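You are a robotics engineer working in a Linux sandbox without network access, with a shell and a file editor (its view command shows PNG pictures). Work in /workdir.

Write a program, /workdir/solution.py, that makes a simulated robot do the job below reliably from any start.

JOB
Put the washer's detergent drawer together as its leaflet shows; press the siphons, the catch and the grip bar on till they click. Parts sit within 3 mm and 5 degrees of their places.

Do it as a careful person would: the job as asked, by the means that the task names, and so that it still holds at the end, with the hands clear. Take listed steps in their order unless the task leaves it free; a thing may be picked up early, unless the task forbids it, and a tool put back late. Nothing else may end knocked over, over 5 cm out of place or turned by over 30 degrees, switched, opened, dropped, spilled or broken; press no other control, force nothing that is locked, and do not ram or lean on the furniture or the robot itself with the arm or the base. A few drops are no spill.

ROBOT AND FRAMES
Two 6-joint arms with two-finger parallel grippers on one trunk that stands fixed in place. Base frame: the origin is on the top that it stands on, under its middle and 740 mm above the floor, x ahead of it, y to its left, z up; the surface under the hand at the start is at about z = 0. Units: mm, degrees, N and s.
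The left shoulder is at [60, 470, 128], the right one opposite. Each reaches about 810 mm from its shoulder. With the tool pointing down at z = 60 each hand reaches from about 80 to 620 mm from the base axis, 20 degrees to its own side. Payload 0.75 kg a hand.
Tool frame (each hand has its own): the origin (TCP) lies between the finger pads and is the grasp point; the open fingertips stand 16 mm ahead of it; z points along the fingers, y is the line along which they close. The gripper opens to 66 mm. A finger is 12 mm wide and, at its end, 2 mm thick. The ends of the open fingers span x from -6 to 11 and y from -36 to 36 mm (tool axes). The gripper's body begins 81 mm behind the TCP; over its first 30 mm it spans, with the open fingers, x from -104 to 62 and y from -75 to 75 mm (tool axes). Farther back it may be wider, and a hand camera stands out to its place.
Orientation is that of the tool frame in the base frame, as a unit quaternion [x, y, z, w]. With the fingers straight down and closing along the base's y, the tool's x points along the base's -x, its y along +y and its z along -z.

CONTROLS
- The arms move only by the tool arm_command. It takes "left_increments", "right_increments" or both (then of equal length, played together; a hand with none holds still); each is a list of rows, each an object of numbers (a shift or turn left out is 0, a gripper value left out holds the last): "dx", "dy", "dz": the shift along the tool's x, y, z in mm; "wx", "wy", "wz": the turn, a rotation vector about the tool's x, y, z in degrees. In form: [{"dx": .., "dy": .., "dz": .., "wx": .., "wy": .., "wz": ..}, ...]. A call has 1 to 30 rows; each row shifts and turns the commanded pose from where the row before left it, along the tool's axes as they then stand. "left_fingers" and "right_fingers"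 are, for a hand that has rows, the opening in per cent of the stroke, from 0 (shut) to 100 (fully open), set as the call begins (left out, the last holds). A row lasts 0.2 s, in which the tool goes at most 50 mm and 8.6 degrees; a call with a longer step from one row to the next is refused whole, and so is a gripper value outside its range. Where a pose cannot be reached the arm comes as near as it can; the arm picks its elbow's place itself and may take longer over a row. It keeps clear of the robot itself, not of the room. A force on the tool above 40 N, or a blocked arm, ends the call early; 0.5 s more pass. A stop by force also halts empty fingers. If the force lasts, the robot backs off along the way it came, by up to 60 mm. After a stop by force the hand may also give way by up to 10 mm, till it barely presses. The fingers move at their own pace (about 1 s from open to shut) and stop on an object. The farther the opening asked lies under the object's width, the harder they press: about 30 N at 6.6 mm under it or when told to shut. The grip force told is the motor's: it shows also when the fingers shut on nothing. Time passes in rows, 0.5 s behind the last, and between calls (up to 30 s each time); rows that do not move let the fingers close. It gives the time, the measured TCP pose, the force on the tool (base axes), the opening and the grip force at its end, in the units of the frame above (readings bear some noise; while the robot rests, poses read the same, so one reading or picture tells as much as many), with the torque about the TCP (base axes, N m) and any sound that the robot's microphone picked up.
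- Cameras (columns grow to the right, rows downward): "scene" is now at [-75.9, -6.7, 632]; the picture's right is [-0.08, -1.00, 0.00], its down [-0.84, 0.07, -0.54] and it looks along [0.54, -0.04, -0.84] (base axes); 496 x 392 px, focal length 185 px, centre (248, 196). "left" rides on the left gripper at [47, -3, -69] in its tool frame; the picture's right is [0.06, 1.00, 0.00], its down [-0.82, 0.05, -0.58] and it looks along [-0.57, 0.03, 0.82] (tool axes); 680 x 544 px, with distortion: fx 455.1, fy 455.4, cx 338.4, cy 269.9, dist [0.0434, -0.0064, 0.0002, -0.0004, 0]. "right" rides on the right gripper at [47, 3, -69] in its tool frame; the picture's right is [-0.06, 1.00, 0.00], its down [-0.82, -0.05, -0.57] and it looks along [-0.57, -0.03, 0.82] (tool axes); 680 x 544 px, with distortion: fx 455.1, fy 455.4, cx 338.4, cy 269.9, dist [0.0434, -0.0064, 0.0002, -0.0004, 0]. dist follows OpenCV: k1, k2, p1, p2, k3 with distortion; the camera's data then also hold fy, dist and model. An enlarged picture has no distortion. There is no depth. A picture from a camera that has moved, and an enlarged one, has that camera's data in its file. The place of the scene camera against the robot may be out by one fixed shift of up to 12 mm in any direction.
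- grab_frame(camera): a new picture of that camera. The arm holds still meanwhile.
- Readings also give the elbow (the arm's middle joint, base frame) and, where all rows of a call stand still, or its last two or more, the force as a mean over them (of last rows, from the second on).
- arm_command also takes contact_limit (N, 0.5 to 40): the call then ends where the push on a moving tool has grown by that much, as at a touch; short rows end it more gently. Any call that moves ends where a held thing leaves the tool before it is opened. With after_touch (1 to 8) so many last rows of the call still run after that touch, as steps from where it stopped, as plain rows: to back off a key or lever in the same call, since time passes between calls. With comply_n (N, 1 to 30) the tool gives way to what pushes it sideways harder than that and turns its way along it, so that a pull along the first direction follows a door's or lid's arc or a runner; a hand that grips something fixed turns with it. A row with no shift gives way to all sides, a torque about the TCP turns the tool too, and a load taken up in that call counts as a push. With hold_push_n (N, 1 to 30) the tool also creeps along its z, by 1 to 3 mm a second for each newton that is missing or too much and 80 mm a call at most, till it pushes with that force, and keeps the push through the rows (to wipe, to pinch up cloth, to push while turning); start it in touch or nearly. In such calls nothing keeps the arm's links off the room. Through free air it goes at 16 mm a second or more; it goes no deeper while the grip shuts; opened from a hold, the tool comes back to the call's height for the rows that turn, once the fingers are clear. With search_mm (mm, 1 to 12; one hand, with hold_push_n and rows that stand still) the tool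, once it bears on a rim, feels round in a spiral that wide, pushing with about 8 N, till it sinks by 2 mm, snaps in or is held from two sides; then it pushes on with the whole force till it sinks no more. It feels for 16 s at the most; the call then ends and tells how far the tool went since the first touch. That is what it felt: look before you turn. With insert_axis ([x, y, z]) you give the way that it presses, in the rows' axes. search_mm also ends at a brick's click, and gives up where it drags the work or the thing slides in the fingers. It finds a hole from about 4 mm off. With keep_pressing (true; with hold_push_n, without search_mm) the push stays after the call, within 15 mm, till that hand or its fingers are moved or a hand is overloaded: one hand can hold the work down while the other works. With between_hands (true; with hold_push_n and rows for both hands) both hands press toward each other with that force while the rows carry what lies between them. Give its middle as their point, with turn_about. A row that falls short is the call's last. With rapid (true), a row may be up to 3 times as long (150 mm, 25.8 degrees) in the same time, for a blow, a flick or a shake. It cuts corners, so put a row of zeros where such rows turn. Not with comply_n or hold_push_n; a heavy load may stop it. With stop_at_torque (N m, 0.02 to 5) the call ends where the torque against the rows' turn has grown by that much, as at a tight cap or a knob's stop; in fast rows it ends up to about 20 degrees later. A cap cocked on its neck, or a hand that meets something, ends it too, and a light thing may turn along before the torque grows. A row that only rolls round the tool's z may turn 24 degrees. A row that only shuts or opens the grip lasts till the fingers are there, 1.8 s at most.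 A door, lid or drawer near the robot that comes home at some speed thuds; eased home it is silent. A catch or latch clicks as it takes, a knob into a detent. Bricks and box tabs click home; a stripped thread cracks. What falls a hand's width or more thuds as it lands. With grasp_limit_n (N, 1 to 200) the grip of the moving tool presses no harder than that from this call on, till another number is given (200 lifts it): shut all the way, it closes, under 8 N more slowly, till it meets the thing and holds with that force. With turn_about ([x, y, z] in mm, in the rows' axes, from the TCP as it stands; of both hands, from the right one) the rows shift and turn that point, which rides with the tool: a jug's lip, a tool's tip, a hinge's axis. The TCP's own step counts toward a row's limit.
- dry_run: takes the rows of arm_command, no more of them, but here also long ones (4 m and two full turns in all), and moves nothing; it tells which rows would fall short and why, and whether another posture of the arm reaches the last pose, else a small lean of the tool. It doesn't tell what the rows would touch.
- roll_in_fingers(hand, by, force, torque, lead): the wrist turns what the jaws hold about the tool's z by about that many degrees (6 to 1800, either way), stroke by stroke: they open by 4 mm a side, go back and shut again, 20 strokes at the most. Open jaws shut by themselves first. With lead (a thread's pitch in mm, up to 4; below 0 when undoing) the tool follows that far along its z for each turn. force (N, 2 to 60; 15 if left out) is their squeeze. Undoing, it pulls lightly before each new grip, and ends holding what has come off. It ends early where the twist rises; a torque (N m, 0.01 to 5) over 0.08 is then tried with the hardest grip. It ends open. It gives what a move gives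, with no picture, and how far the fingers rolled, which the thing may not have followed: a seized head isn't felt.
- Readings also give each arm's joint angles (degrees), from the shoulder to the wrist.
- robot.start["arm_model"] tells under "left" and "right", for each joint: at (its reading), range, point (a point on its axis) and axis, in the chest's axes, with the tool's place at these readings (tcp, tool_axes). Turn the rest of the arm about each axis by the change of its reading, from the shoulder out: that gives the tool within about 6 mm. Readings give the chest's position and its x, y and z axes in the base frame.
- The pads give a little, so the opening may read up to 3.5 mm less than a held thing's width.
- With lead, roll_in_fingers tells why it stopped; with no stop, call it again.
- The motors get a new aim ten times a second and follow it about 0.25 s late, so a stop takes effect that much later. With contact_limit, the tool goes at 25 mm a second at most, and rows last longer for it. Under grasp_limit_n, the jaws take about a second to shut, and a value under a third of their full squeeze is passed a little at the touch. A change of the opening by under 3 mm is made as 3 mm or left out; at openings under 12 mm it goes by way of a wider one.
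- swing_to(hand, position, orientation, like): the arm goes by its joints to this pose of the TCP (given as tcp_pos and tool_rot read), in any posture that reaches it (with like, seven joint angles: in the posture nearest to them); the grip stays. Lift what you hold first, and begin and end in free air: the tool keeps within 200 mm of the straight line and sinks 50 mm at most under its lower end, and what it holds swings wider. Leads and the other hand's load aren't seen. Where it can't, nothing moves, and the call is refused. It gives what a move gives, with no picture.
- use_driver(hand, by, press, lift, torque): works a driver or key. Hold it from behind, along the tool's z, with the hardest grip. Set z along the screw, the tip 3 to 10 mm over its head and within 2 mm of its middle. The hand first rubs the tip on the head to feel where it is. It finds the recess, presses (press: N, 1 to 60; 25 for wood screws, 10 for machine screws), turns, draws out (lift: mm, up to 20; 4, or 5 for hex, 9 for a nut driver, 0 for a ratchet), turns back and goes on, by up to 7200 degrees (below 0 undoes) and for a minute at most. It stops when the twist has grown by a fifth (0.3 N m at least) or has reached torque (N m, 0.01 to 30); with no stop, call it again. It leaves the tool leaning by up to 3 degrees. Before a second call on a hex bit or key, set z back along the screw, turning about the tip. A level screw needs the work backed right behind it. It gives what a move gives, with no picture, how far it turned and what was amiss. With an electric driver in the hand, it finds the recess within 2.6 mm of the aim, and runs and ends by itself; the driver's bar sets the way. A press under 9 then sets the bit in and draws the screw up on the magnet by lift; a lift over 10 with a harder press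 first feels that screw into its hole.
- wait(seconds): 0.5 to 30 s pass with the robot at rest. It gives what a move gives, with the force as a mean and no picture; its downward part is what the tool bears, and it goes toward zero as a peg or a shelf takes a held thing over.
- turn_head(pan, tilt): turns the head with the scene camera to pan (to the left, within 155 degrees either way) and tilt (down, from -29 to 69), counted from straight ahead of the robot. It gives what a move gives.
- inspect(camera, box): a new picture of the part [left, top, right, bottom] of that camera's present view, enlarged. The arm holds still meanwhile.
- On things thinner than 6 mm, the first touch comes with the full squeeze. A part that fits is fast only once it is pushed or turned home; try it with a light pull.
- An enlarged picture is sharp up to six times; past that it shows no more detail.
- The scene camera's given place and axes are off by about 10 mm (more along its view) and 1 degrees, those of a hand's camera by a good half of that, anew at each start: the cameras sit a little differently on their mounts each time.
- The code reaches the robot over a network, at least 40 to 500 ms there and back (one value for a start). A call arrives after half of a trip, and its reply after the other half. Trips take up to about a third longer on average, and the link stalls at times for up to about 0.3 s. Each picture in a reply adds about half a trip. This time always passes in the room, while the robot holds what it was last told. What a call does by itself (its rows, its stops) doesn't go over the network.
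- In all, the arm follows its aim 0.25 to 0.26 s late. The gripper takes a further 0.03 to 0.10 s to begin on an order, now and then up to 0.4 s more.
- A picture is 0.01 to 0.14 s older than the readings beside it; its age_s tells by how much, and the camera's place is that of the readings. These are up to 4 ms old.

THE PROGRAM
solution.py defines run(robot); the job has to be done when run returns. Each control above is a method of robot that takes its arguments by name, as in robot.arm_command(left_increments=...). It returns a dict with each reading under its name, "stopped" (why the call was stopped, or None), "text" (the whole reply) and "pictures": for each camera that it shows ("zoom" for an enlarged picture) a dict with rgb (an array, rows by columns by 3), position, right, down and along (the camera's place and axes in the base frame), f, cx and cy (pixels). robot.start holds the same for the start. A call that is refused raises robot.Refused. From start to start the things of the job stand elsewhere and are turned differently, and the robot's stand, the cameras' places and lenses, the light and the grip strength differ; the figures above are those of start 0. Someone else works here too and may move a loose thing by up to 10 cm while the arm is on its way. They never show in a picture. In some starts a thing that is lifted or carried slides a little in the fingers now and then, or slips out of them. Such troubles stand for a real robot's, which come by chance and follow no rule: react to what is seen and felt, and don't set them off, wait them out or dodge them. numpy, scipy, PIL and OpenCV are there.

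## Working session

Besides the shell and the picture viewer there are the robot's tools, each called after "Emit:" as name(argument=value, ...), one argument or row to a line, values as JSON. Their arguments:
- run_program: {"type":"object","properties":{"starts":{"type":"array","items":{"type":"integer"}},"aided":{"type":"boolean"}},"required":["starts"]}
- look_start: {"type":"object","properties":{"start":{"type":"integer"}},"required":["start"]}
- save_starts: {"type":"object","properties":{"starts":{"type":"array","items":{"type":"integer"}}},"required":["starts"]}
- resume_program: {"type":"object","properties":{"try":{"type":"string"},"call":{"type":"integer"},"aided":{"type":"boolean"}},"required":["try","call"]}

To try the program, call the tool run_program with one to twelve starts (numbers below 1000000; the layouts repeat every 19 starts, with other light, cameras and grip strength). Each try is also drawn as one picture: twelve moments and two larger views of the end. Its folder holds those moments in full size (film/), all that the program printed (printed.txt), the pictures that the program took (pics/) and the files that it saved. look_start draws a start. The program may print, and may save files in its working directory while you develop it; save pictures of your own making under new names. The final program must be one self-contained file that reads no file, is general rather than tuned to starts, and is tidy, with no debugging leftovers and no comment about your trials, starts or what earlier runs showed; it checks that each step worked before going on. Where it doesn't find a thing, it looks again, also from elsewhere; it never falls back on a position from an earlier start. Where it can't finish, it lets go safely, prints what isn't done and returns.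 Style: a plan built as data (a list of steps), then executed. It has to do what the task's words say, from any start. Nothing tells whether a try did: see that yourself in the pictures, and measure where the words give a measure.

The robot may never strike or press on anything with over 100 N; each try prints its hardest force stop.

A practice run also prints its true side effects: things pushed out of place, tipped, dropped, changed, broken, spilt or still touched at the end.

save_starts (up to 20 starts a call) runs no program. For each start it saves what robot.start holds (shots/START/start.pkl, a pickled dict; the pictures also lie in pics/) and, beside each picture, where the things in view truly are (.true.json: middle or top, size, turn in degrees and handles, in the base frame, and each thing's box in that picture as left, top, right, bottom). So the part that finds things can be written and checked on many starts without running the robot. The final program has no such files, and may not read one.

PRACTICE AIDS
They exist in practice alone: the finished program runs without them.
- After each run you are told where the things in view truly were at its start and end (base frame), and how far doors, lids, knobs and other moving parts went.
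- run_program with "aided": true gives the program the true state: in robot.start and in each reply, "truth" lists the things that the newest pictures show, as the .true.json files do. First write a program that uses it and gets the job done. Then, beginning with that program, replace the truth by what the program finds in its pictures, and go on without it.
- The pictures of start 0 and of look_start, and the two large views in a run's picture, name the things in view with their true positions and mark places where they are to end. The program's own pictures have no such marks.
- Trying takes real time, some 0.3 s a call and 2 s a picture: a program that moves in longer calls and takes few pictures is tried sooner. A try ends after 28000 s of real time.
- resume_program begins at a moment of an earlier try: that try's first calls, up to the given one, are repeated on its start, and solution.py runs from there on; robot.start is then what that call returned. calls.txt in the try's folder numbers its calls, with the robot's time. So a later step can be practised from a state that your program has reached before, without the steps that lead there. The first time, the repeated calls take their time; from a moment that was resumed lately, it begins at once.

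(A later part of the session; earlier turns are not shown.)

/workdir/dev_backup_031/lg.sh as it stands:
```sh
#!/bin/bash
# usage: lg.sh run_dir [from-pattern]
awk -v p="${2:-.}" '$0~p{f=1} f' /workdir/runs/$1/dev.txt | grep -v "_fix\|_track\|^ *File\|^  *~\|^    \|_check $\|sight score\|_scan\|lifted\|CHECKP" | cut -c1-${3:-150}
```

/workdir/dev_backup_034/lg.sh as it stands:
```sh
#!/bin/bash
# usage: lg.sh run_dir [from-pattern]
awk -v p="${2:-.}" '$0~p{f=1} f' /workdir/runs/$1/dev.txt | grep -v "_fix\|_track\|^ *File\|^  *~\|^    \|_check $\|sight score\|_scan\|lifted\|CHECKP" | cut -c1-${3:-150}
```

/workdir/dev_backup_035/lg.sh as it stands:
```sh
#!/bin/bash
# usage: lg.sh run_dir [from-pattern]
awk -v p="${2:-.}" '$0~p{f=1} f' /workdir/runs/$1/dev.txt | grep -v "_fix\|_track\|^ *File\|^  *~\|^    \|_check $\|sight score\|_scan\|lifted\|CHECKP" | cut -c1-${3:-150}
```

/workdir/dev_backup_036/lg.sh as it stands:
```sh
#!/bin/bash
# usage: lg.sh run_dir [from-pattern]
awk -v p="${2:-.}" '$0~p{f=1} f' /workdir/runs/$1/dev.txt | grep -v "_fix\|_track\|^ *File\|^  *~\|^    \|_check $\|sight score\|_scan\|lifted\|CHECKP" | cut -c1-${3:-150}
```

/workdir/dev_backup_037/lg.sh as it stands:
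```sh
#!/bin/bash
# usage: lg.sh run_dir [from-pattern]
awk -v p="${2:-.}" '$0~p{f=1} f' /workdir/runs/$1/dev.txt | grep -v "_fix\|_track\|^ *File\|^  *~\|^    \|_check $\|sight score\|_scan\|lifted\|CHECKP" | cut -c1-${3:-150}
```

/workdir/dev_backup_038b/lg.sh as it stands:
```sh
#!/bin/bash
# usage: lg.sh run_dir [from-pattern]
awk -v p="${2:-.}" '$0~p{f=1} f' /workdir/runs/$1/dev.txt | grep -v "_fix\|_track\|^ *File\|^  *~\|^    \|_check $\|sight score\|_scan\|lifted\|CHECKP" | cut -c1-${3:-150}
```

Emit:
run_program(
  starts=[93,94,95,96,97,98,99,100,101,102,103,104],
)

```text
start 93: the program ran to its end; ended at 1281 s after 501 calls; force stops 0; side effects: none; picture: runs/039_start93/film.png
truly, at the start (base frame, mm): long divider middle [251.0, 0.0, 33.0], turned -90.0 degrees; short divider middle [259.0, 310.0, 40.0], turned -90.0 degrees; liquid flap middle [319.0, 310.0, 40.0], turned -90.0 degrees; softener cup middle [483.0, -240.0, 39.0], turned 96.0 degrees; bleach cup middle [378.0, -262.0, 39.0], turned 2.0 degrees; front panel middle [541.0, 270.0, 46.0], turned 97.0 degrees; softener siphon middle [496.0, -447.0, 13.0], turned -138.0 degrees; bleach siphon middle [349.0, -366.0, 22.0], turned -141.0 degrees; release catch middle [309.0, -317.0, 18.0], turned 100.0 degrees; grip bar middle [462.0, 356.0, 17.0], turned -104.0 degrees; drawer body middle [389.0, 4.0, 37.0], turned -90.0 degrees; detergent drawer board middle [379.0, 10.0, 12.0], turned -90.0 degrees; detergent drawer leaflet middle [649.0, 10.0, 133.0], turned -90.0 degrees
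truly, at the end (base frame, mm): long divider middle [391.0, 0.0, 39.0], turned -90.0 degrees; softener cup middle [424.0, 68.0, 45.0], turned 89.0 degrees; bleach cup middle [425.0, -12.0, 45.0], turned -91.0 degrees; front panel middle [390.0, 142.0, 48.0], turned -91.0 degrees; softener siphon middle [424.0, 68.0, 50.0], turned 69.0 degrees; bleach siphon middle [425.0, -12.0, 50.0], turned -56.0 degrees; release catch middle [424.0, -85.0, 60.0], turned 90.0 degrees; grip bar middle [390.0, 145.0, 85.0], turned -91.0 degrees

start 94: the program ran to its end; ended at 1317 s after 552 calls; force stops 0; side effects: none; picture: runs/039_start94/film.png
truly, at the start (base frame, mm): long divider middle [251.0, 0.0, 33.0], turned -90.0 degrees; short divider middle [259.0, 310.0, 40.0], turned -90.0 degrees; liquid flap middle [319.0, 310.0, 40.0], turned -90.0 degrees; softener cup middle [507.0, -408.0, 38.0], turned -39.0 degrees; bleach cup middle [485.0, -226.0, 39.0], turned -130.0 degrees; front panel middle [595.0, 320.0, 11.0], turned -102.0 degrees; softener siphon middle [403.0, -250.0, 22.0], turned -120.0 degrees; bleach siphon middle [368.0, -341.0, 22.0], turned -95.0 degrees; release catch middle [158.0, -36.0, 9.0], turned 49.0 degrees; grip bar middle [372.0, 352.0, 17.0], turned 19.0 degrees; drawer body middle [389.0, 4.0, 37.0], turned -90.0 degrees; detergent drawer board middle [379.0, 10.0, 12.0], turned -90.0 degrees; detergent drawer leaflet middle [649.0, 10.0, 133.0], turned -90.0 degrees
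truly, at the end (base frame, mm): long divider middle [394.0, -2.0, 39.0], turned -90.0 degrees; short divider middle [363.0, -47.0, 46.0], turned 180.0 degrees; liquid flap middle [363.0, 43.0, 46.0], turned 1.0 degrees; softener cup middle [427.0, 67.0, 45.0], turned 90.0 degrees; bleach cup middle [427.0, -14.0, 45.0], turned -90.0 degrees; front panel middle [391.0, 140.0, 48.0], turned -90.0 degrees; softener siphon middle [427.0, 67.0, 50.0], turned -71.0 degrees; bleach siphon middle [427.0, -14.0, 50.0], turned -101.0 degrees; release catch middle [427.0, -87.0, 60.0], turned 90.0 degrees; grip bar middle [391.0, 143.0, 85.0], turned 90.0 degrees; new impeller middle [239.0, -770.0, 13.0], turned -90.0 degrees

start 95: the program ran to its end; ended at 1261 s after 519 calls; force stops 0; side effects: none; picture: runs/039_start95/film.png
truly, at the start (base frame, mm): long divider middle [251.0, 0.0, 33.0], turned -90.0 degrees; short divider middle [259.0, 310.0, 40.0], turned -90.0 degrees; liquid flap middle [319.0, 310.0, 40.0], turned -90.0 degrees; softener cup middle [343.0, -392.0, 39.0], turned -58.0 degrees; bleach cup middle [400.0, -258.0, 39.0], turned -94.0 degrees; front panel middle [449.0, 239.0, 46.0], turned -90.0 degrees; softener siphon middle [427.0, -345.0, 22.0], turned -104.0 degrees; bleach siphon middle [529.0, -378.0, 22.0], turned 24.0 degrees; release catch middle [233.0, -298.0, 18.0], turned 58.0 degrees; grip bar middle [419.0, 287.0, 17.0], turned -104.0 degrees; drawer body middle [389.0, 4.0, 37.0], turned -90.0 degrees; detergent drawer board middle [379.0, 10.0, 12.0], turned -90.0 degrees; detergent drawer leaflet middle [649.0, 10.0, 133.0], turned -90.0 degrees
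truly, at the end (base frame, mm): long divider middle [391.0, -2.0, 39.0], turned -90.0 degrees; short divider middle [360.0, -47.0, 46.0], turned 0.0 degrees; liquid flap middle [360.0, 43.0, 46.0], turned 0.0 degrees; softener cup middle [425.0, 66.0, 45.0], turned 90.0 degrees; bleach cup middle [425.0, -13.0, 45.0], turned 90.0 degrees; front panel middle [390.0, 139.0, 48.0], turned -90.0 degrees; softener siphon middle [425.0, 66.0, 50.0], turned -72.0 degrees; bleach siphon middle [425.0, -13.0, 50.0], turned -123.0 degrees; release catch middle [424.0, -87.0, 60.0], turned 89.0 degrees; grip bar middle [390.0, 143.0, 85.0], turned -91.0 degrees; new impeller middle [239.0, -770.0, 13.0], turned -90.0 degrees

start 96: the program ran to its end; ended at 1379 s after 570 calls; force stops 0; side effects: none; picture: runs/039_start96/film.png
truly, at the start (base frame, mm): long divider middle [251.0, 0.0, 33.0], turned -90.0 degrees; short divider middle [259.0, 310.0, 40.0], turned -90.0 degrees; liquid flap middle [319.0, 310.0, 40.0], turned -90.0 degrees; softener cup middle [555.0, -363.0, 38.0], turned -173.0 degrees; bleach cup middle [384.0, -230.0, 39.0], turned -90.0 degrees; front panel middle [411.0, 397.0, 46.0], turned 93.0 degrees; softener siphon middle [437.0, -467.0, 13.0], turned 87.0 degrees; bleach siphon middle [461.0, -405.0, 16.0], turned -38.0 degrees; release catch middle [323.0, -272.0, 18.0], turned 178.0 degrees; grip bar middle [555.0, 291.0, 15.0], turned -104.0 degrees; drawer body middle [389.0, 3.0, 37.0], turned -90.0 degrees; detergent drawer board middle [379.0, 10.0, 12.0], turned -90.0 degrees; detergent drawer leaflet middle [649.0, 10.0, 133.0], turned -90.0 degrees
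truly, at the end (base frame, mm): long divider middle [392.0, -4.0, 39.0], turned -90.0 degrees; short divider middle [360.0, -49.0, 46.0], turned 0.0 degrees; liquid flap middle [360.0, 41.0, 46.0], turned 0.0 degrees; softener cup middle [424.0, 63.0, 45.0], turned -90.0 degrees; bleach cup middle [424.0, -16.0, 45.0], turned -90.0 degrees; front panel middle [390.0, 137.0, 48.0], turned -90.0 degrees; softener siphon middle [424.0, 63.0, 50.0], turned -112.0 degrees; bleach siphon middle [424.0, -16.0, 50.0], turned -122.0 degrees; release catch middle [424.0, -89.0, 60.0], turned 90.0 degrees; grip bar middle [390.0, 141.0, 85.0], turned -90.0 degrees
Setback: the front panel is held back to front.
Setback: the grip bar isn't where it was.

start 97: the program ran to its end; ended at 1350 s after 590 calls; force stops 0; side effects: none; picture: runs/039_start97/film.png
truly, at the start (base frame, mm): long divider middle [251.0, 0.0, 33.0], turned -90.0 degrees; short divider middle [259.0, 310.0, 40.0], turned -90.0 degrees; liquid flap middle [319.0, 310.0, 40.0], turned -90.0 degrees; softener cup middle [357.0, -397.0, 39.0], turned 151.0 degrees; bleach cup middle [384.0, -230.0, 39.0], turned -90.0 degrees; front panel middle [432.0, 262.0, 46.0], turned -72.0 degrees; softener siphon middle [479.0, -253.0, 22.0], turned -71.0 degrees; bleach siphon middle [505.0, -376.0, 22.0], turned -70.0 degrees; release catch middle [175.0, -49.0, 9.0], turned -143.0 degrees; grip bar middle [494.0, 388.0, 17.0], turned 158.0 degrees; drawer body middle [389.0, 3.0, 37.0], turned -90.0 degrees; detergent drawer board middle [379.0, 10.0, 12.0], turned -90.0 degrees; detergent drawer leaflet middle [649.0, 10.0, 133.0], turned -90.0 degrees
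truly, at the end (base frame, mm): long divider middle [393.0, -1.0, 39.0], turned -90.0 degrees; short divider middle [362.0, -46.0, 46.0], turned 0.0 degrees; liquid flap middle [361.0, 45.0, 46.0], turned 0.0 degrees; softener cup middle [425.0, 68.0, 45.0], turned 90.0 degrees; bleach cup middle [426.0, -12.0, 45.0], turned 90.0 degrees; front panel middle [390.0, 141.0, 48.0], turned -90.0 degrees; softener siphon middle [425.0, 68.0, 50.0], turned -144.0 degrees; bleach siphon middle [426.0, -12.0, 50.0], turned -143.0 degrees; release catch middle [425.0, -85.0, 60.0], turned 90.0 degrees; grip bar middle [390.0, 144.0, 85.0], turned 90.0 degrees; new impeller middle [239.0, -770.0, 13.0], turned -90.0 degrees
Setback: the fingers didn't close on the release catch as they should.
Setback: no free way for the right arm.

start 98: the program ran to its end; ended at 1310 s after 527 calls; force stops 0; side effects: none; picture: runs/039_start98/film.png
truly, at the start (base frame, mm): long divider middle [251.0, -50.0, 33.0], turned -90.0 degrees; short divider middle [259.0, 260.0, 40.0], turned -90.0 degrees; liquid flap middle [319.0, 260.0, 40.0], turned -90.0 degrees; softener cup middle [507.0, -341.0, 39.0], turned 90.0 degrees; bleach cup middle [390.0, -324.0, 39.0], turned 177.0 degrees; front panel middle [422.0, 219.0, 46.0], turned 160.0 degrees; softener siphon middle [399.0, -467.0, 16.0], turned -101.0 degrees; bleach siphon middle [353.0, -420.0, 22.0], turned 27.0 degrees; release catch middle [210.0, 36.0, 18.0], turned 35.0 degrees; grip bar middle [389.0, 355.0, 17.0], turned -161.0 degrees; drawer body middle [389.0, -47.0, 37.0], turned -90.0 degrees; detergent drawer board middle [379.0, -40.0, 12.0], turned -90.0 degrees; detergent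 drawer leaflet middle [649.0, -40.0, 133.0], turned -90.0 degrees; floor head board middle [389.0, -40.0, -142.0], turned -90.0 degrees
truly, at the end (base frame, mm): long divider middle [392.0, -50.0, 39.0], turned -91.0 degrees; liquid flap middle [361.0, -4.0, 46.0], turned 0.0 degrees; softener cup middle [427.0, 17.0, 45.0], turned 89.0 degrees; front panel middle [391.0, 91.0, 48.0], turned -91.0 degrees; softener siphon middle [427.0, 17.0, 50.0], turned -116.0 degrees; grip bar middle [391.0, 95.0, 85.0], turned -91.0 degrees

start 99: the program ran to its end; ended at 1254 s after 556 calls; force stops 0; side effects: none; picture: runs/039_start99/film.png
truly, at the start (base frame, mm): long divider middle [251.0, 0.0, 33.0], turned -90.0 degrees; short divider middle [259.0, 310.0, 40.0], turned -90.0 degrees; liquid flap middle [319.0, 310.0, 40.0], turned -90.0 degrees; softener cup middle [559.0, -272.0, 37.0], turned -114.0 degrees; bleach cup middle [383.0, -258.0, 39.0], turned 91.0 degrees; front panel middle [518.0, 249.0, 46.0], turned 1.0 degrees; softener siphon middle [345.0, -418.0, 13.0], turned -142.0 degrees; bleach siphon middle [598.0, -374.0, 13.0], turned 153.0 degrees; release catch middle [180.0, -120.0, 13.0], turned -114.0 degrees; grip bar middle [408.0, 299.0, 17.0], turned 21.0 degrees; drawer body middle [389.0, 4.0, 37.0], turned -90.0 degrees; detergent drawer board middle [379.0, 10.0, 12.0], turned -90.0 degrees; detergent drawer leaflet middle [649.0, 10.0, 133.0], turned -90.0 degrees
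truly, at the end (base frame, mm): long divider middle [392.0, -3.0, 39.0], turned -90.0 degrees; short divider middle [360.0, -48.0, 46.0], turned 0.0 degrees; liquid flap middle [360.0, 42.0, 46.0], turned -180.0 degrees; softener cup middle [423.0, 65.0, 45.0], turned -90.0 degrees; bleach cup middle [425.0, -15.0, 45.0], turned -90.0 degrees; front panel middle [389.0, 139.0, 48.0], turned -90.0 degrees; softener siphon middle [423.0, 65.0, 50.0], turned -146.0 degrees; bleach siphon middle [425.0, -15.0, 50.0], turned 25.0 degrees; release catch middle [425.0, -87.0, 60.0], turned -90.0 degrees; grip bar middle [389.0, 142.0, 85.0], turned 90.0 degrees; new impeller middle [239.0, -770.0, 13.0], turned -90.0 degrees
Setback: the release catch isn't where it was.

start 100: the program ran to its end; ended at 1238 s after 554 calls; force stops 0; side effects: none; picture: runs/039_start100/film.png
truly, at the start (base frame, mm): long divider middle [251.0, 0.0, 33.0], turned -90.0 degrees; short divider middle [259.0, 310.0, 40.0], turned -90.0 degrees; liquid flap middle [319.0, 310.0, 40.0], turned -90.0 degrees; softener cup middle [477.0, -269.0, 39.0], turned 30.0 degrees; bleach cup middle [353.0, -414.0, 36.0], turned -2.0 degrees; softener siphon middle [534.0, -365.0, 22.0], turned 101.0 degrees; bleach siphon middle [352.0, -310.0, 22.0], turned -109.0 degrees; release catch middle [303.0, -282.0, 18.0], turned 32.0 degrees; grip bar middle [532.0, 289.0, 17.0], turned 155.0 degrees; drawer body middle [389.0, 3.0, 37.0], turned -90.0 degrees; detergent drawer board middle [379.0, 10.0, 12.0], turned -90.0 degrees; detergent drawer leaflet middle [649.0, 10.0, 133.0], turned -90.0 degrees
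truly, at the end (base frame, mm): long divider middle [391.0, 0.0, 39.0], turned -90.0 degrees; short divider middle [360.0, -45.0, 46.0], turned 0.0 degrees; liquid flap middle [360.0, 45.0, 46.0], turned -180.0 degrees; softener cup middle [424.0, 68.0, 45.0], turned 90.0 degrees; bleach cup middle [424.0, -12.0, 45.0], turned 90.0 degrees; front panel middle [389.0, 141.0, 48.0], turned -90.0 degrees; softener siphon middle [424.0, 68.0, 50.0], turned 148.0 degrees; bleach siphon middle [424.0, -12.0, 50.0], turned -38.0 degrees; release catch middle [424.0, -85.0, 60.0], turned 90.0 degrees; grip bar middle [389.0, 144.0, 85.0], turned -90.0 degrees
Setback: the grip bar has slipped out of the fingers.

start 101: the program ran to its end; ended at 1396 s after 535 calls; force stops 0; side effects: none; picture: runs/039_start101/film.png
truly, at the start (base frame, mm): long divider middle [251.0, 0.0, 33.0], turned -90.0 degrees; short divider middle [259.0, 310.0, 40.0], turned -90.0 degrees; liquid flap middle [319.0, 310.0, 40.0], turned -90.0 degrees; softener cup middle [517.0, -398.0, 39.0], turned -12.0 degrees; bleach cup middle [347.0, -252.0, 39.0], turned 175.0 degrees; front panel middle [490.0, 330.0, 46.0], turned 80.0 degrees; softener siphon middle [437.0, -376.0, 22.0], turned 171.0 degrees; bleach siphon middle [538.0, -239.0, 22.0], turned 162.0 degrees; release catch middle [187.0, -115.0, 9.0], turned 35.0 degrees; grip bar middle [403.0, 395.0, 17.0], turned 66.0 degrees; drawer body middle [389.0, 3.0, 37.0], turned -90.0 degrees; detergent drawer board middle [379.0, 10.0, 12.0], turned -90.0 degrees; detergent drawer leaflet middle [649.0, 10.0, 133.0], turned -90.0 degrees
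truly, at the end (base frame, mm): long divider middle [390.0, -2.0, 39.0], turned -90.0 degrees; short divider middle [359.0, -47.0, 46.0], turned 0.0 degrees; liquid flap middle [360.0, 43.0, 46.0], turned 0.0 degrees; softener cup middle [422.0, 66.0, 45.0], turned -90.0 degrees; bleach cup middle [423.0, -15.0, 45.0], turned 90.0 degrees; front panel middle [389.0, 140.0, 48.0], turned -91.0 degrees; softener siphon middle [422.0, 66.0, 50.0], turned -102.0 degrees; bleach siphon middle [423.0, -15.0, 50.0], turned -178.0 degrees; release catch middle [423.0, -87.0, 60.0], turned 90.0 degrees; grip bar middle [389.0, 143.0, 85.0], turned 90.0 degrees

start 102: the program ran to its end; ended at 1217 s after 505 calls; force stops 0; side effects: none; picture: runs/039_start102/film.png
truly, at the start (base frame, mm): long divider middle [201.0, 0.0, 33.0], turned -90.0 degrees; short divider middle [209.0, 310.0, 40.0], turned -90.0 degrees; liquid flap middle [269.0, 310.0, 40.0], turned -90.0 degrees; softener cup middle [424.0, -230.0, 39.0], turned -90.0 degrees; bleach cup middle [342.0, -271.0, 39.0], turned -163.0 degrees; front panel middle [306.0, 406.0, 46.0], turned 107.0 degrees; softener siphon middle [324.0, -416.0, 16.0], turned -66.0 degrees; bleach siphon middle [457.0, -381.0, 22.0], turned -30.0 degrees; release catch middle [166.0, -5.0, 18.0], turned 119.0 degrees; grip bar middle [353.0, 331.0, 17.0], turned -61.0 degrees; drawer body middle [339.0, 4.0, 37.0], turned -90.0 degrees; detergent drawer board middle [329.0, 10.0, 12.0], turned -90.0 degrees; detergent drawer leaflet middle [602.0, 37.0, 133.0], turned -90.0 degrees
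truly, at the end (base frame, mm): long divider middle [341.0, -2.0, 39.0], turned -90.0 degrees; short divider middle [310.0, -46.0, 46.0], turned 180.0 degrees; liquid flap middle [309.0, 43.0, 46.0], turned 0.0 degrees; softener cup middle [374.0, 66.0, 45.0], turned -91.0 degrees; bleach cup middle [373.0, -15.0, 45.0], turned 90.0 degrees; front panel middle [339.0, 140.0, 48.0], turned -90.0 degrees; softener siphon middle [374.0, 66.0, 50.0], turned -176.0 degrees; bleach siphon middle [373.0, -15.0, 50.0], turned -111.0 degrees; release catch middle [373.0, -87.0, 60.0], turned 91.0 degrees; grip bar middle [339.0, 143.0, 85.0], turned -91.0 degrees

start 103: the program ran to its end; ended at 1202 s after 511 calls; force stops 0; side effects: none; picture: runs/039_start103/film.png
truly, at the start (base frame, mm): long divider middle [201.0, 0.0, 33.0], turned -90.0 degrees; short divider middle [209.0, 310.0, 40.0], turned -90.0 degrees; liquid flap middle [269.0, 310.0, 40.0], turned -90.0 degrees; softener cup middle [424.0, -230.0, 39.0], turned -90.0 degrees; bleach cup middle [298.0, -271.0, 39.0], turned 79.0 degrees; front panel middle [486.0, 294.0, 46.0], turned 86.0 degrees; softener siphon middle [376.0, -360.0, 22.0], turned -146.0 degrees; bleach siphon middle [311.0, -412.0, 16.0], turned -108.0 degrees; release catch middle [121.0, -36.0, 9.0], turned -38.0 degrees; grip bar middle [343.0, 315.0, 17.0], turned 36.0 degrees; drawer body middle [339.0, 3.0, 37.0], turned -90.0 degrees; detergent drawer board middle [329.0, 10.0, 12.0], turned -90.0 degrees; detergent drawer leaflet middle [599.0, 10.0, 133.0], turned -90.0 degrees
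truly, at the end (base frame, mm): long divider middle [342.0, 0.0, 39.0], turned -90.0 degrees; short divider middle [311.0, -45.0, 46.0], turned -180.0 degrees; liquid flap middle [310.0, 45.0, 46.0], turned -180.0 degrees; softener cup middle [375.0, 68.0, 45.0], turned -90.0 degrees; bleach cup middle [374.0, -12.0, 45.0], turned -90.0 degrees; front panel middle [339.0, 142.0, 48.0], turned -90.0 degrees; softener siphon middle [375.0, 68.0, 50.0], turned -56.0 degrees; bleach siphon middle [374.0, -12.0, 50.0], turned -100.0 degrees; release catch middle [375.0, -85.0, 60.0], turned 91.0 degrees; grip bar middle [339.0, 145.0, 85.0], turned 90.0 degrees; new impeller middle [189.0, -770.0, 13.0], turned -90.0 degrees

start 104: the program ran to its end; ended at 1460 s after 543 calls; force stops 0; side effects: none; picture: runs/039_start104/film.png
truly, at the start (base frame, mm): long divider middle [251.0, 0.0, 33.0], turned -90.0 degrees; short divider middle [259.0, 310.0, 40.0], turned -90.0 degrees; liquid flap middle [319.0, 310.0, 40.0], turned -90.0 degrees; softener cup middle [531.0, -259.0, 39.0], turned 162.0 degrees; bleach cup middle [370.0, -218.0, 39.0], turned 89.0 degrees; front panel middle [386.0, 352.0, 46.0], turned 163.0 degrees; softener siphon middle [385.0, -279.0, 22.0], turned -101.0 degrees; bleach siphon middle [446.0, -373.0, 22.0], turned 175.0 degrees; release catch middle [215.0, -187.0, 17.0], turned 51.0 degrees; grip bar middle [484.0, 390.0, 17.0], turned 35.0 degrees; drawer body middle [389.0, 3.0, 37.0], turned -90.0 degrees; detergent drawer board middle [379.0, 10.0, 12.0], turned -90.0 degrees; detergent drawer leaflet middle [649.0, 10.0, 133.0], turned -90.0 degrees
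truly, at the end (base frame, mm): long divider middle [391.0, -1.0, 39.0], turned -90.0 degrees; softener cup middle [424.0, 67.0, 45.0], turned 90.0 degrees; bleach cup middle [423.0, -13.0, 45.0], turned 90.0 degrees; front panel middle [389.0, 140.0, 48.0], turned -90.0 degrees; softener siphon middle [424.0, 67.0, 50.0], turned -153.0 degrees; bleach siphon middle [423.0, -13.0, 50.0], turned -161.0 degrees; release catch middle [424.0, -86.0, 60.0], turned 90.0 degrees; grip bar middle [389.0, 143.0, 85.0], turned 89.0 degrees; new impeller middle [239.0, -770.0, 13.0], turned -90.0 degrees
Setback: the grip bar isn't where it was.
```

```bash
cd /workdir && python3 dev/sm.py 039 | cut -c1-200
```

```text
== 039_start100 [552 1229s] CH
  survey           s s s s s s s s
  long divider     @43 L.73 L.87 P(l,20/20) p.89 G-1.0 63 53 42~48 29~37 0 C.86[0.4 0.5]
  liquid flap      @83 L.77 L.71 P(l,10/10) p.79 G-0.6 63 54 47 42 36 2 -0 C.83[0.6 0.2]
  short divider    @129 L.83 L.79 P(l,40/40) p.74 G-1.0 60 50 42 36 -0 C.86[1.0 0.2]
  softener cup     @174 L.79 L.86 P(r,40/40) p.73 G-1.0 60 55 43 18 11 6 2 -0 C.81[1.2 0.2]
  bleach cup       @224 L.72 L.81 P(r,14/30) p.61 G-1.0 56 50 44 16 9 -0 C.79[0.6 0.6]
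  softener siphon  @266 L.84 L.83 P(r*,0/0) p.84 G-1.6 L.78 L.83 P(l,41/40) p.73 G-1.6 41 35 31 28 22 +9 <snap> +16 +22 C.73[0.1 0.3]
  bleach siphon    @346 L.81 L.82 P(r,42/40) p.80 G-1.6 46 36 28 24 +9 +16 <snap> +22 C.83[0.1 0.2]
  release catch    @392 L.82 L.83 P(r,51/40) p.60 G-1.2 21 15 9 6 +9 <snap> +16 +22 C.76[0.8 0.9]
  front panel      @440 L.85 L.81 P(l,10/10) p.78 G-0.8 65 56 53 50 47 2 1 C.82[0.4 0.3]
  grip bar         @487 L.76 L.78 P(l,11/10) p.74 G-0.8 
     !@502 STOPPED stopped in row 7 (left hand): the held thing left the tool; the commanded pose is now the measured one
       
     !@503 SETBACK why=the grip bar has slipped out of the fingers
       L.72 L.73 P(l,16/10) p.61 G-0.8 24 13 8 5 2 +9 +16 <snap> +22 C.83[0.1 1.2]
== 039_start101 [533 1384s] CH
  survey           s s s s s s s s
  long divider     @45 L.75 L.87 P(l,30/30) p.80 G-1.2 62 52 45 41 2 C.88[0.2 0.4]
  liquid flap      @83 L.78 L.72 P(l,20/20) p.79 G-0.8 65 48 43 39 2 0 C.86[1.4 0.2]
  short divider    @126 L.83 L.80 P(l,40/40) p.75 G-0.8 66 52 44 40 2 -0 C.90[0.6 0.0]
  softener cup     @173 L.87 L.87 P(r,50/50) p.89 G-0.8 58 52 44 19 10 7 0 C.83[0.2 0.1]
  bleach cup       @223 L.86 L.88 P(r,30/30) p.91 G-0.8 62 54 48 43 17 10 6 0 C.76[1.1 0.2]
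  softener siphon  @273 L.79 L.78 P(r,42/40) p.88 G-1.6 47 36 28 26 +9 <snap> +16 +22 C.83[0.1 0.1]
  bleach siphon    @318 L.82 L.80 P(r,40/50) p.88 G-1.6 47 34 28 23 +9 +16 <snap> +22 C.85[0.0 0.2]
  release catch    @367 L.83 L.80 P(r*,1/0) p.64 G-0.2 L.85 L.80 P(r,49/40) p.59 G-1.0 28 16 12 7 +9 +16 <snap> +22 C.74[0.7 0.9]
  front panel      @439 L.69 L.70 P(l,0/0) p.89 G-1.0 66 56 51 48 43 2 0 C.90[0.5 0.1]
  grip bar         @487 L.84 L.83 P(l,5/0) p.73 G-0.9 23 12 9 6 1 +9 <snap> +16 +22 C.85[0.1 1.1]
== 039_start102 [503 1208s] CH
  survey           s s s s s s s s
  long divider     @43 L.77 L.80 P(l,20/20) p.84 G-1.1 64 52 46 43 39 3~-0 -0 C.84[0.5 0.3]
  liquid flap      @86 L.76 L.73 P(l,10/10) p.74 G-0.8 w 65 w 52 47 42 37 w 1 C.87[0.2 0.4]
  short divider    @129 L.78 L.83 P(l,40/40) p.76 G-0.9 62 51 44 40 0 C.88[0.4 0.1]
  softener cup     @170 L.84 L.86 P(r,30/30) p.80 G-0.8 59 52 43 17 10 6 0 C.78[0.4 0.3]
  bleach cup       @218 L.84 L.90 P(r,20/20) p.84 G-0.8 63 50 45 20 14 9 1 C.73[0.6 0.2]
  softener siphon  @265 L.86 L.83 P(r,60/50) p.79 G-1.5 41 30 25 +9 +16 <snap> +22 C.80[0.1 0.4]
  bleach siphon    @307 L.83 L.80 P(r,42/40) p.86 G-1.5 44 31 27 24 +9 <snap> +16 +22 C.78[0.1 0.1]
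  release catch    @352 L.82 L.82 P(r*,9/10) p.79 G-1.1 L.84 L.85 P(r,49/40) p.75 G-1.1 26 15 11 7 +9 <snap> +16 +22 C.77[0.6 0.9]
  front panel      @422 L.75 L.74 P(l,0/0) p.90 G-0.8 68 54 49 46 0 C.92[0.3 0.1]
  grip bar         @463 L.65 L.81 P(l,10/10) p.75 G-0.9 26 12 5 <snap> +9 +16 C.83[0.1 1.0]
== 039_start103 [509 1193s] CH
  survey           s s s s s s s s
  long divider     @43 L.72 L.77 P(r,20/20) p.85 G-1.2 64 50 46 42 39 -0 C.86[0.4 0.5]
  liquid flap      @86 L.77 L.70 P(l,0/0) p.85 G-0.9 67 50 42 36 -0 C.85[0.6 0.2]
  short divider    @125 L.81 L.83 P(l,40/40) p.89 G-1.0 65 52 46 40 0 C.91[0.8 0.4]
  softener cup     @164 L.84 L.87 P(r,40/40) p.91 G-0.9 62 48 40 w 14 8 0 C.87[0.7 0.2]
  bleach cup       @207 L.88 L.90 P(r,20/20) p.77 G-0.9 w 64 49 47 41 19 12 9 1 C.77[0.7 0.2]
  softener siphon  @257 L.83 L.81 P(r,41/40) p.87 G-1.4 42 33 26 +9 +16 <snap> +22 C.89[0.1 0.1]
  bleach siphon    @299 L.75 L.74 P(r*,10/20) p.90 G-1.4 L.75 L.75 P(r,40/40) p.69 G-1.4 42 35 32 29 26 +9 <snap> +16 +22 C.87[0.1 0.3]
  release catch    @374 L.84 L.79 P(r,60/30) p.85 G-1.2 26 13 9 +9 <snap> +16 +22 C.81[0.6 0.3]
  front panel      @418 L.73 L.81 P(l,0/0) p.88 G-0.9 69 55 51 48 45 2 0 C.92[0.5 0.2]
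  grip bar         @466 L.88 L.70 P(l,10/10) p.90 G-0.9 20 11 6 1 +9 <snap> +16 +22 C.87[0.1 0.9]
== 039_start104 [541 1450s] CH
  survey           s s s s s s s s
  long divider     @43 L.76 L.82 P(r,30/30) p.79 G-1.2 62 54 45 42 37 0 C.83[0.6 0.7]
  liquid flap      @88 L.77 L.72 P(l,10/10) p.89 G-0.9 64 52 44 39 3 0 C.87[0.7 0.3]
  short divider    @132 L.79 L.80 P(l,40/40) p.86 G-1.0 63 49 39 6 -0 C.88[1.2 0.2]
  softener cup     @176 L.82 L.87 P(r,50/50) p.87 G-0.9 60 53 46 43 19 11 10 4 2 -0 C.81[0.9 0.3]
  bleach cup       @238 L.82 L.83 P(r,30/30) p.86 G-0.9 64 47 44 18 11 8 2 0 C.73[0.5 0.2]
  softener siphon  @288 L.77 L.79 P(r,42/40) p.66 G-1.6 47 33 28 21 +9 +16 <snap> +22 C.68[0.1 0.4]
  bleach siphon    @337 L.80 L.79 P(r,33/50) p.82 G-1.5 47 33 29 26 +9 <snap> +16 +22 C.86[0.1 0.3]
  release catch    @381 L.86 L.79 P(r,39/40) p.75 G-1.2 23 16 w 11 w 7 +9 <snap> +16 +22 C.71[0.7 0.5]
  front panel      @431 L.85 L.82 P(l,10/10) p.79 G-0.9 66 57 52 48 44 1 0 C.88[0.6 0.1]
  grip bar         @479 L.78 L.77 P(l,25/10) p.34 
     !@488 SETBACK why=the grip bar isn't where it was
       L.85 L.82 P(l,20/10) p.74 G0.3 22 10 9 9 9 7 2 +9 <snap> +16 +22 C.86[0.1 0.8]
== 039_start93 [499 1269s] CH
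  survey           s s s s s s s s
  long divider     @43 L.77 L.80 P(r,20/20) p.90 G-1.1 63 51 48 45 40 3 0 C.81[0.8 0.5]
  liquid flap      @88 L.78 L.74 P(l,10/10) p.76 G-0.8 62 51 46 42 38 2 0 C.84[0.5 0.4]
  short divider    @134 L.81 L.83 P(l,40/40) p.79 G-0.8 64 52 44 38 -0 C.70[1.8 0.5]
  softener cup     @173 L.87 L.87 P(r,30/30) p.87 G-0.8 54 47 40 22 11 9 6 1 C.77[0.5 0.1]
  bleach cup       @224 L.78 L.87 P(r,30/30) p.89 G-0.8 61 52 45 20 13 8 1 C.77[1.0 0.1]
  softener siphon  @272 L.77 L.77 P(r,42/40) p.88 G-1.6 45 35 31 28 24 +9 +16 <snap> +22 C.85[0.1 0.3]
  bleach siphon    @322 L.77 L.79 P(r,40/40) p.82 G-1.4 46 33 27 +9 <snap> +16 +22 C.83[0.1 0.4]
  release catch    @366 L.84 L.82 P(r,50/40) p.78 G-1.0 29 16 11 7 +9 <snap> +16 +22 C.82[0.7 0.4]
  front panel      @410 L.73 L.75 P(l,10/10) p.84 G-0.8 69 56 53 50 48 1 0 C.89[0.5 0.1]
  grip bar         @458 L.84 L.87 P(l,10/10) p.81 G-0.8 24 11 7 1 +9 <snap> +16 +22 C.85[0.1 1.0]
== 039_start94 [550 1307s] CH
  survey           s s s s s s s s
  long divider     @43 L.76 L.87 P(l,30/30) p.90 G-0.9 61 50 44 41 2 -1 C.84[0.8 0.5]
  liquid flap      @85 L.77 L.74 P(l,20/20) p.87 G-0.7 64 50 47 44 40 4 0 C.88[1.2 1.2]
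  short divider    @132 L.80 L.81 P(l,40/40) p.87 G-0.9 65 48 40 4 0 C.87[1.0 0.3]
  softener cup     @172 L.88 L.77 P(r,22/30) p.79 G-0.7 56 52 44 18 14 9 10~5 0 C.80[0.2 0.3]
  bleach cup       @224 L.84 L.84 P(r,30/30) p.86 G-0.7 w 65 54 46 43 18 11 8 2 0 C.77[1.0 0.1]
  softener siphon  @277 L.82 L.80 P(r,40/40) p.80 G-1.3 48 36 28 24 +9 <snap> +16 +22 C.85[0.2 0.6]
  bleach siphon    @325 L.75 L.71 P(r,40/40) p.80 G-1.3 44 32 26 +9 <snap> +16 +22 C.75[0.1 0.2]
  release catch    @368 L.79 L.81 P(r,39/50) p.73 G-0.9 28 17 w 11 w 7 +9 <snap> +16 +22 C.69[0.6 1.1]
  front panel      @418 L.79 L.72 P(l*,0/0) f.00 p.92 G-0.8 L.84 L.82 P(l*,45/45) p.89 G-0.8 L.82 L.81 P(l,10/10) p.85 G-0.7 68 58 53 50 46 1 0 C.85[0.6 0.1]
  grip bar         @513 L.86 L.89 P(l,10/10) p.86 G-0.6 23 10 5 +9 <snap> +16 +22 C.88[0.2 0.9]
== 039_start95 [517 1251s] CH
  survey           s s s s s s s s
  long divider     @43 L.71 L.85 P(l,30/30) p.78 G-1.1 61 51 49 44 41 3~-1 -1 C.87[0.8 0.4]
  liquid flap      @90 L.77 L.77 P(l,10/10) p.85 G-0.8 66 46 42 34 0 C.85[0.5 0.3]
  short divider    @131 L.82 L.80 P(l,40/40) p.77 G-1.1 60 49 43 41 1 C.88[0.5 0.1]
  softener cup     @176 L.87 L.85 P(r,40/40) p.83 G-0.8 59 52 43 18 13 9 2 2 0 C.81[0.9 0.2]
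  bleach cup       @231 L.87 L.91 P(r,30/30) p.70 G-0.8 62 51 48 47 44 18 13 8 4 -0 C.74[0.7 0.2]
  softener siphon  @290 L.75 L.81 P(r,41/40) p.85 G-1.6 45 33 27 +9 +16 <snap> +22 C.83[0.2 0.7]
  bleach siphon    @333 L.78 L.75 P(r,50/30) p.77 G-1.6 46 34 28 24 +9 +16 <snap> +22 C.86[0.1 0.2]
  release catch    @382 L.85 L.83 P(r,50/40) p.71 G-1.3 24 14 10 4 +9 +16 <snap> +22 C.73[0.8 0.6]
  front panel      @428 L.79 L.87 P(l,10/10) p.82 G-0.8 67 55 52 48 46 1 0 C.86[0.8 0.1]
  grip bar         @477 L.84 L.83 P(l,9/10) p.84 G-0.9 22 11 1 +9 <snap> +16 +22 C.84[0.2 0.8]
== 039_start96 [568 1368s] CH
  survey           s s s s s s s s
  long divider     @43 L.75 L.87 P(l,30/30) p.88 G-1.1 60 52 44 43 40 2 -0 C.87[0.7 0.7]
  liquid flap      @87 L.78 L.76 P(l,20/20) p.83 G-0.8 64 53 47 41 3 0 C.79[0.5 0.1]
  short divider    @132 L.80 L.82 P(l,40/40) p.74 G-0.8 62 50 43 38 0 C.87[1.3 0.1]
  softener cup     @176 L.87 L.88 P(r,40/40) p.75 G-0.8 63 52 44 14 7 3 0 C.79[0.9 0.1]
  bleach cup       @225 L.87 L.90 P(r,30/30) p.81 G-0.8 61 52 45 17 10 6 0 C.73[0.3 0.1]
  softener siphon  @271 L.78 L.77 P(r,40/40) p.84 G-1.6 47 33 25 +9 <snap> +16 +22 C.87[0.1 0.1]
  bleach siphon    @315 L.80 L.79 P(r*,30/0) p.86 G-1.6 L.85 L.81 P(r,40/40) p.84 G-1.6 44 34 28 25 +9 <snap> +16 +22 C.83[0.1 0.1]
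  release catch    @386 L.84 L.83 P(r,39/50) p.81 G-0.9 28 16 12 7 +9 <snap> +16 +22 C.86[0.7 0.2]
  front panel      @437 L.77 L.84 P(l,0/0) p.91 G-0.7 w 69~65 
     !@458 SETBACK why=the front panel is held back to front
       L.77 L.81 P(l,10/10) p.81 G-0.7 w 69 53 52 52 46 2 0 C.93[0.4 0.1]
  grip bar         @514 L.79 L.78 P(l,11/20) p.00 
     !@522 SETBACK why=the grip bar isn't where it was
       L.85 L.76 P(l,40/40) f.00 p.74 G-0.8 26 14 7 5 +9 <snap> +16 +22 C.80[0.2 0.9]
== 039_start97 [588 1341s] CH
  survey           s s s s s s s s
  long divider     @43 L.68 L.84 P(r,30/30) p.77 G-1.0 62~60 51 48 44 42 38 1 0 C.85[0.5 0.5]
  liquid flap      @90 L.77 L.74 P(l,10/10) p.90 G-0.8 63 52 46 40 0 C.85[1.1 0.3]
  short divider    @132 L.78 L.79 P(l,40/40) p.82 G-0.9 62 49 42 35 0 C.87[1.2 0.2]
  softener cup     @176 L.89 L.85 P(r,40/40) p.84 G-0.9 60 50 46 37 7 -0 C.80[1.1 0.1]
  bleach cup       @225 L.79 L.89 P(r,30/30) p.73 G-0.9 62 53 48 45 18 12 9 1 -0 C.68[1.2 0.1]
  softener siphon  @279 L.77 L.82 P(r*,0/0) p.91 G-1.4 L.82 L.77 P(l,40/40) p.76 G-1.4 47 35 29 24 +9 <snap> +16 +22 C.75[0.1 0.4]
  bleach siphon    @352 L.81 L.82 P(r,52/30) p.77 G-1.3 45 34 30 26 +9 +16 <snap> +22 C.84[0.0 0.1]
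  release catch    @397 L.84 L.84 P(r*,11/10) p.79 G-32.0 
     !@417 SETBACK why=the fingers didn't close on the release catch as they should
       L.85 L.83 P(r*,1/0) 
     !@422 SETBACK why=no free way for the right arm
       L.83 L.84 P(r*,1/0) p.81 G-1.1 L.80 L.82 P(r,51/40) p.67 G-1.1 26 15 10 5 +9 +16 <snap> +22 C.86[0.5 0.6]
  front panel      @500 L.77 L.78 P(l,10/10) p.82 G-0.8 67 55 50 47 1 0 C.88[0.3 0.2]
  grip bar         @544 L.71 L.76 P(l,14/10) p.64 G-0.3 24 12 7 3 +9 <snap> +16 +22 C.83[0.2 0.9]
== 039_start98 [525 1300s] CH
  survey           s s s s s s s s
  long divider     @42 L.71 L.78 P(r,20/20) p.78 G-1.2 65 52 46 43 39 -0 C.81[0.6 0.5]
  liquid flap      @83 L.77 L.74 P(l,30/30) p.72 G-0.8 62 51 44 37 0 C.79[1.6 0.7]
  short divider    @126 L.80 L.82 P(l,60/60) p.64 G-0.9 65 50 45 35 4 1 C.79[0.7 0.7]
  softener cup     @171 L.82 L.85 P(r,30/30) p.86 G-0.9 59 55 47 42 19 11 7 2 0 C.81[1.2 0.2]
  bleach cup       @223 L.86 L.86 P(r,20/20) p.84 G-0.9 57 53 49 42 17 9 6 1 0 C.75[0.7 0.2]
  softener siphon  @274 L.84 L.77 P(r*,30/0) p.87 G-1.4 L.82 L.84 P(r,41/40) p.83 G-1.4 47 32 26 +9 <snap> +16 +22 C.83[0.2 0.7]
  bleach siphon    @344 L.79 L.74 P(r,51/30) p.75 G-1.4 42 32 28 23 +9 <snap> +16 +22 C.86[0.1 0.2]
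  release catch    @393 L.81 L.79 P(r,40/50) p.76 G-1.3 31 17 12 w 7 +9 <snap> +16 +22 C.71[0.7 0.3]
  front panel      @440 L.85 L.85 P(l,10/10) p.79 G-0.9 68 56 52 47 44 3 0 C.82[0.4 0.1]
  grip bar         @487 L.85 L.85 P(l,10/10) p.87 G-1.0 25 10 3 <snap> +9 +16 C.81[0.1 0.8]
== 039_start99 [554 1245s] CH
  survey           s s s s s s s s
  long divider     @43 L.79 L.79 P(l,30/30) p.84 G-1.2 62 52 46 41 36 3~-0 0 C.86[0.6 0.6]
  liquid flap      @87 L.78 L.72 P(l,10/10) p.77 G-0.9 63 53 46 43 40 1 -0 C.89[0.4 0.2]
  short divider    @134 L.82 L.80 P(l,40/40) p.78 G-0.9 63 49 47 42 38 2 0 C.88[1.2 0.4]
  softener cup     @184 L.85 L.91 P(r,40/50) p.87 G-0.9 w 54 55 47 44 19 10 w 7 1 C.83[0.8 0.3]
  bleach cup       @234 L.87 L.89 P(r,30/30) p.78 G-0.9 61~58 54 45 42 17 9 6 2 -0 C.68[0.8 0.2]
  softener siphon  @287 L.79 L.77 P(r,39/40) p.78 G-1.6 43 35 29 24 +9 <snap> +16 +22 C.65[0.2 0.5]
  bleach siphon    @332 L.74 L.82 P(r,42/40) p.72 G-1.6 48 37 32 28 25 +9 <snap> +16 +22 C.73[0.1 0.4]
  release catch    @382 L.82 L.83 P(r*,44/45) p.74 G-1.4 L.84 L.83 P(r,51/40) p.02 
     !@420 SETBACK why=the release catch isn't where it was
       L.20 s L.84 L.81 P(r,50/40) p.69 G-1.1 27 15 10 w 5 +9 <snap> +16 +22 C.76[0.7 0.5]
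  front panel      @467 L.62 L.66 P(l,10/10) p.67 G-0.8 68 57 51 47 2 0 C.89[0.1 0.1]
  grip bar         @510 L.76 L.79 P(l,4/0) p.88 G-1.0 24 11 6 1 <snap> +9 +16 C.85[0.2 0.9]
```

```bash
cd /workdir && dev/lg.sh 039_start96 "STEP front panel" 200 | head -40; dev/lg.sh 039_start97 "STEP release catch" 220 | head -30
```

```text
[437 1047s] STEP front panel
[440 1056s] v183_locate score=0.77 moved=[0.79 0.42 -1.02 -0.17 0.52 -0.15] at=[21.9 397.4 47.2]
[442 1065s] v185_locate score=0.84 moved=[-0.63 -0.27 0.54 0.06 0.05 0.15] at=[22.7 397.8 46.1]
[442 1065s] plan part=front panel hand=left final=True leans=(0.27 0.01) width=14 joints=[43.1 25.1 82.5 3.45 75.2 -134.4]
[446 1079s] v187_pregrasp score=0.91 all=0.83 colour=0.97 n=221 moved=[-0.29 -0.30 0.84 0.04 -0.04 0.07] arm=[-0.47 0.19 -0.42]
[450 1088s] gripped gap=13.30 width=14 miss=[-0.18 0.77 0.54 0.03 0.17 -0.11] after=[-0.37 0.31 1.81 0.05 -0.06 -0.09]
[458 1111s] widetrack score=0.53 before=0.54 moved=[7.7 0.21 -8.2 -0.23 1.68 1.46]
[458 1111s] tracked moved=[7.6 0.15 -8.2 -0.22 1.65 1.44]
[458 1111s]   at miss=[-7.9 -1.95 -69.0 -7.4 -5.5 -64.9] pressed=4.72 force=0.50
[458 1111s] SETBACK why=the front panel is held back to front
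[462 1129s] tracked moved=[7.9 0.47 5.4 0.05 1.40 0.05]
[471 1151s] v191_locate score=0.77 moved=[1.34 -1.19 -1.70 -0.00 0.03 0.03] at=[21.7 397.3 47.9]
[473 1160s] v193_locate score=0.81 moved=[-0.45 -0.28 0.47 0.15 0.04 0.18] at=[23.0 396.1 46.2]
[473 1160s] plan part=front panel hand=left final=True leans=(9.73 10.01) width=14 joints=[40.3 30.8 73.5 10.0 86.1 -138.5]
[476 1169s] v195_pregrasp score=0.81 all=0.80 colour=0.95 n=199 moved=[-0.37 -0.14 0.07 -0.05 -0.03 0.00] arm=[-0.10 0.28 -0.50]
[480 1178s] gripped gap=13.30 width=14 miss=[-0.19 -0.90 -0.15 0.21 0.20 0.07] after=[0.67 -0.41 1.42 0.23 0.10 0.09]
[488 1201s] widetrack score=0.58 before=0.59 moved=[-6.6 -0.53 -1.04 0.02 0.05 0.37]
[488 1201s] tracked moved=[-6.5 -0.52 -1.01 0.00 0.04 0.39]
[488 1201s]   at miss=[5.9 -0.25 -69.1 6.2 -2.15 -68.5] pressed=2.47 force=1.40
[492 1208s] tracked moved=[5.6 -0.27 2.00 -0.31 0.13 0.00]
[492 1208s]   at miss=[-6.5 0.68 -53.3 -6.7 2.81 -53.5] pressed=-7.32 force=2.20
[495 1215s] tracked moved=[-0.01 -0.19 0.09 -0.45 0.20 0.11]
[495 1215s]   at miss=[-6.2 2.16 -51.8 -6.2 2.15 -51.7] pressed=8.27 force=9.50
[498 1223s] tracked moved=[-0.00 -0.30 0.21 -0.76 0.23 0.15]
[498 1223s]   at miss=[-4.73 1.37 -51.7 -4.70 1.14 -51.5] pressed=11.67 force=13.30
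[501 1230s] tracked moved=[-0.83 -0.36 -0.37 -0.75 0.22 0.26]
[501 1230s]   at miss=[0.55 0.12 -45.9 0.61 -0.22 -44.2] pressed=6.50 force=0.30
[504 1237s] tracked moved=[0.35 -0.04 1.61 -0.93 -0.04 0.27]
[504 1237s]   at miss=[-0.15 0.21 -1.93 -0.13 0.11 -1.82] pressed=9.13 force=3.00
[507 1241s] tracked moved=[0.19 -0.14 0.22 -0.58 -0.13 0.31]
[507 1241s]   at miss=[-0.44 -0.06 -0.10 -0.47 0.15 -0.02] pressed=9.70 force=10.80
[514 1253s] v210_check score=0.93 loose=-0.06 off=[0.43 -0.27 0.09 -0.03 0.07 0.02]
[514 1253s] STEP grip bar
[516 1260s] v213_locate score=0.79 moved=[3.76 -1.59 -2.28 0.93 1.01 0.20] at=[163.7 291.3 17.2]
[519 1268s] v215_locate score=0.78 moved=[-0.04 1.55 -0.03 1.22 -0.24 -0.20] at=[167.5 289.7 14.9]
[519 1268s] plan part=grip bar hand=left final=True leans=(11.49 19.93) width=16 joints=[49.8 16.6 95.2 -16.3 58.4 61.1]
[522 1275s] v217_pregrasp score=0.00 all=0.45 colour=0.00 n=110 moved=[0.06 -0.64 -0.05 0.11 -0.06 0.01] arm=[-0.79 0.19 -0.01]
[522 1275s] SETBACK why=the grip bar isn't where it was
[525 1281s] v219_locate score=0.85 moved=[96.4 -1.94 -5.7 12.9 -12.0 178.5] at=[167.4 291.3 14.8]
[528 1286s] v221_locate score=0.76 moved=[3.35 -1.12 -1.64 -0.43 -0.56 -0.10] at=[263.8 289.4 9.1]
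[397 904s] STEP release catch
[401 915s] v171_locate score=0.84 moved=[-0.39 1.35 2.44 -0.15 1.49 0.15] at=[-214.6 -48.6 8.9]
[404 925s] v173_locate score=0.84 moved=[-0.19 -2.83 -1.45 0.70 0.19 -0.11] at=[-215.0 -47.3 11.4]
[404 925s] plan part=release catch hand=right final=False leans=(11.01 10.00) width=32 joints=[82.9 34.1 81.3 -11.9 69.2 119.7]
[408 941s] v175_pregrasp score=0.79 all=0.82 colour=0.97 n=142 moved=[0.94 0.57 -0.26 0.10 -0.11 0.08] arm=[0.14 -1.19 -0.09]
[412 949s] gripped gap=0.00 width=32 miss=[0.19 0.22 -0.64 -0.03 0.00 -0.15] after=[0.05 0.87 1.22 -0.13 0.05 -0.13]
[417 958s] SETBACK why=the fingers didn't close on the release catch as they should
[419 961s] v177_locate score=0.85 moved=[-31.2 52.6 -0.07 1.56 1.79 8.8] at=[-214.2 -49.5 9.6]
[422 969s] v179_locate score=0.83 moved=[0.90 -0.51 0.96 -1.14 -1.74 -0.19] at=[-245.4 3.10 9.6]
[422 969s] plan part=release catch hand=right final=False leans=(1.39 0.00) width=32 joints=[78.8 31.5 85.3 -2.12 63.5 111.9]
[422 969s] SETBACK why=no free way for the right arm
[426 988s] v181_locate score=0.83 moved=[0.04 -0.08 -0.59 0.26 1.56 -0.04] at=[-244.5 2.59 10.5]
[430 998s] v183_locate score=0.84 moved=[-0.13 0.49 0.42 -0.49 -1.25 -0.28] at=[-244.5 2.51 9.9]
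[430 998s] plan part=release catch hand=right final=False leans=(1.39 0.00) width=32 joints=[76.4 16.2 111.0 -1.05 52.7 -71.0]
[436 1028s] v185_pregrasp score=0.81 all=0.83 colour=0.97 n=108 moved=[-1.50 1.06 1.05 0.35 0.33 0.23] arm=[1.53 -0.91 -1.24]
[443 1040s] gripped gap=30.90 width=32 miss=[0.40 -0.37 1.33 0.42 0.06 0.01] after=[0.51 0.96 -0.96 0.38 -0.04 -0.21]
[449 1058s] tracked moved=[0.67 -0.08 -0.26 0.04 0.21 -0.07]
[458 1074s] v187_locate score=0.80 moved=[-1.21 -0.95 0.38 1.66 1.04 0.61] at=[-239.8 -100.0 10.8]
[461 1083s] v189_locate score=0.82 moved=[0.15 -0.15 -0.82 -1.21 -0.67 -0.13] at=[-241.0 -100.9 11.2]
[461 1083s] plan part=release catch hand=right final=True leans=(50.60 39.99) width=32 joints=[60.0 26.2 93.1 -48.1 48.8 -89.6]
[465 1094s] v191_pregrasp score=0.67 all=0.77 colour=0.92 n=100 moved=[-0.32 0.99 -1.06 0.19 0.20 0.18] arm=[0.97 -1.81 -0.58]
[470 1104s] gripped gap=30.90 width=32 miss=[0.49 -0.35 0.43 0.05 -0.36 -0.16] after=[0.25 -0.57 0.25 0.11 -0.39 -0.03]
[478 1123s] tracked moved=[-0.12 0.19 -0.46 0.06 0.61 -0.37]
[478 1123s]   at miss=[1.01 -0.23 -25.5 1.20 -0.34 -25.2] pressed=7.55 force=3.30
[482 1128s] tracked moved=[0.07 0.02 -0.01 0.06 -0.29 -0.23]
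[482 1128s]   at miss=[0.73 0.16 -15.0 0.71 0.17 -15.1] pressed=9.04 force=2.60
[485 1135s] tracked moved=[-0.02 0.13 0.12 0.12 -0.01 -0.27]
[485 1135s]   at miss=[0.71 1.01 -10.5 0.63 1.06 -10.7] pressed=7.75 force=2.80
[488 1141s] tracked moved=[-0.03 -0.03 -0.06 -0.25 0.44 -0.41]
[488 1141s]   at miss=[0.11 0.43 -5.2 0.26 0.34 -5.5] pressed=6.08 force=2.30
```

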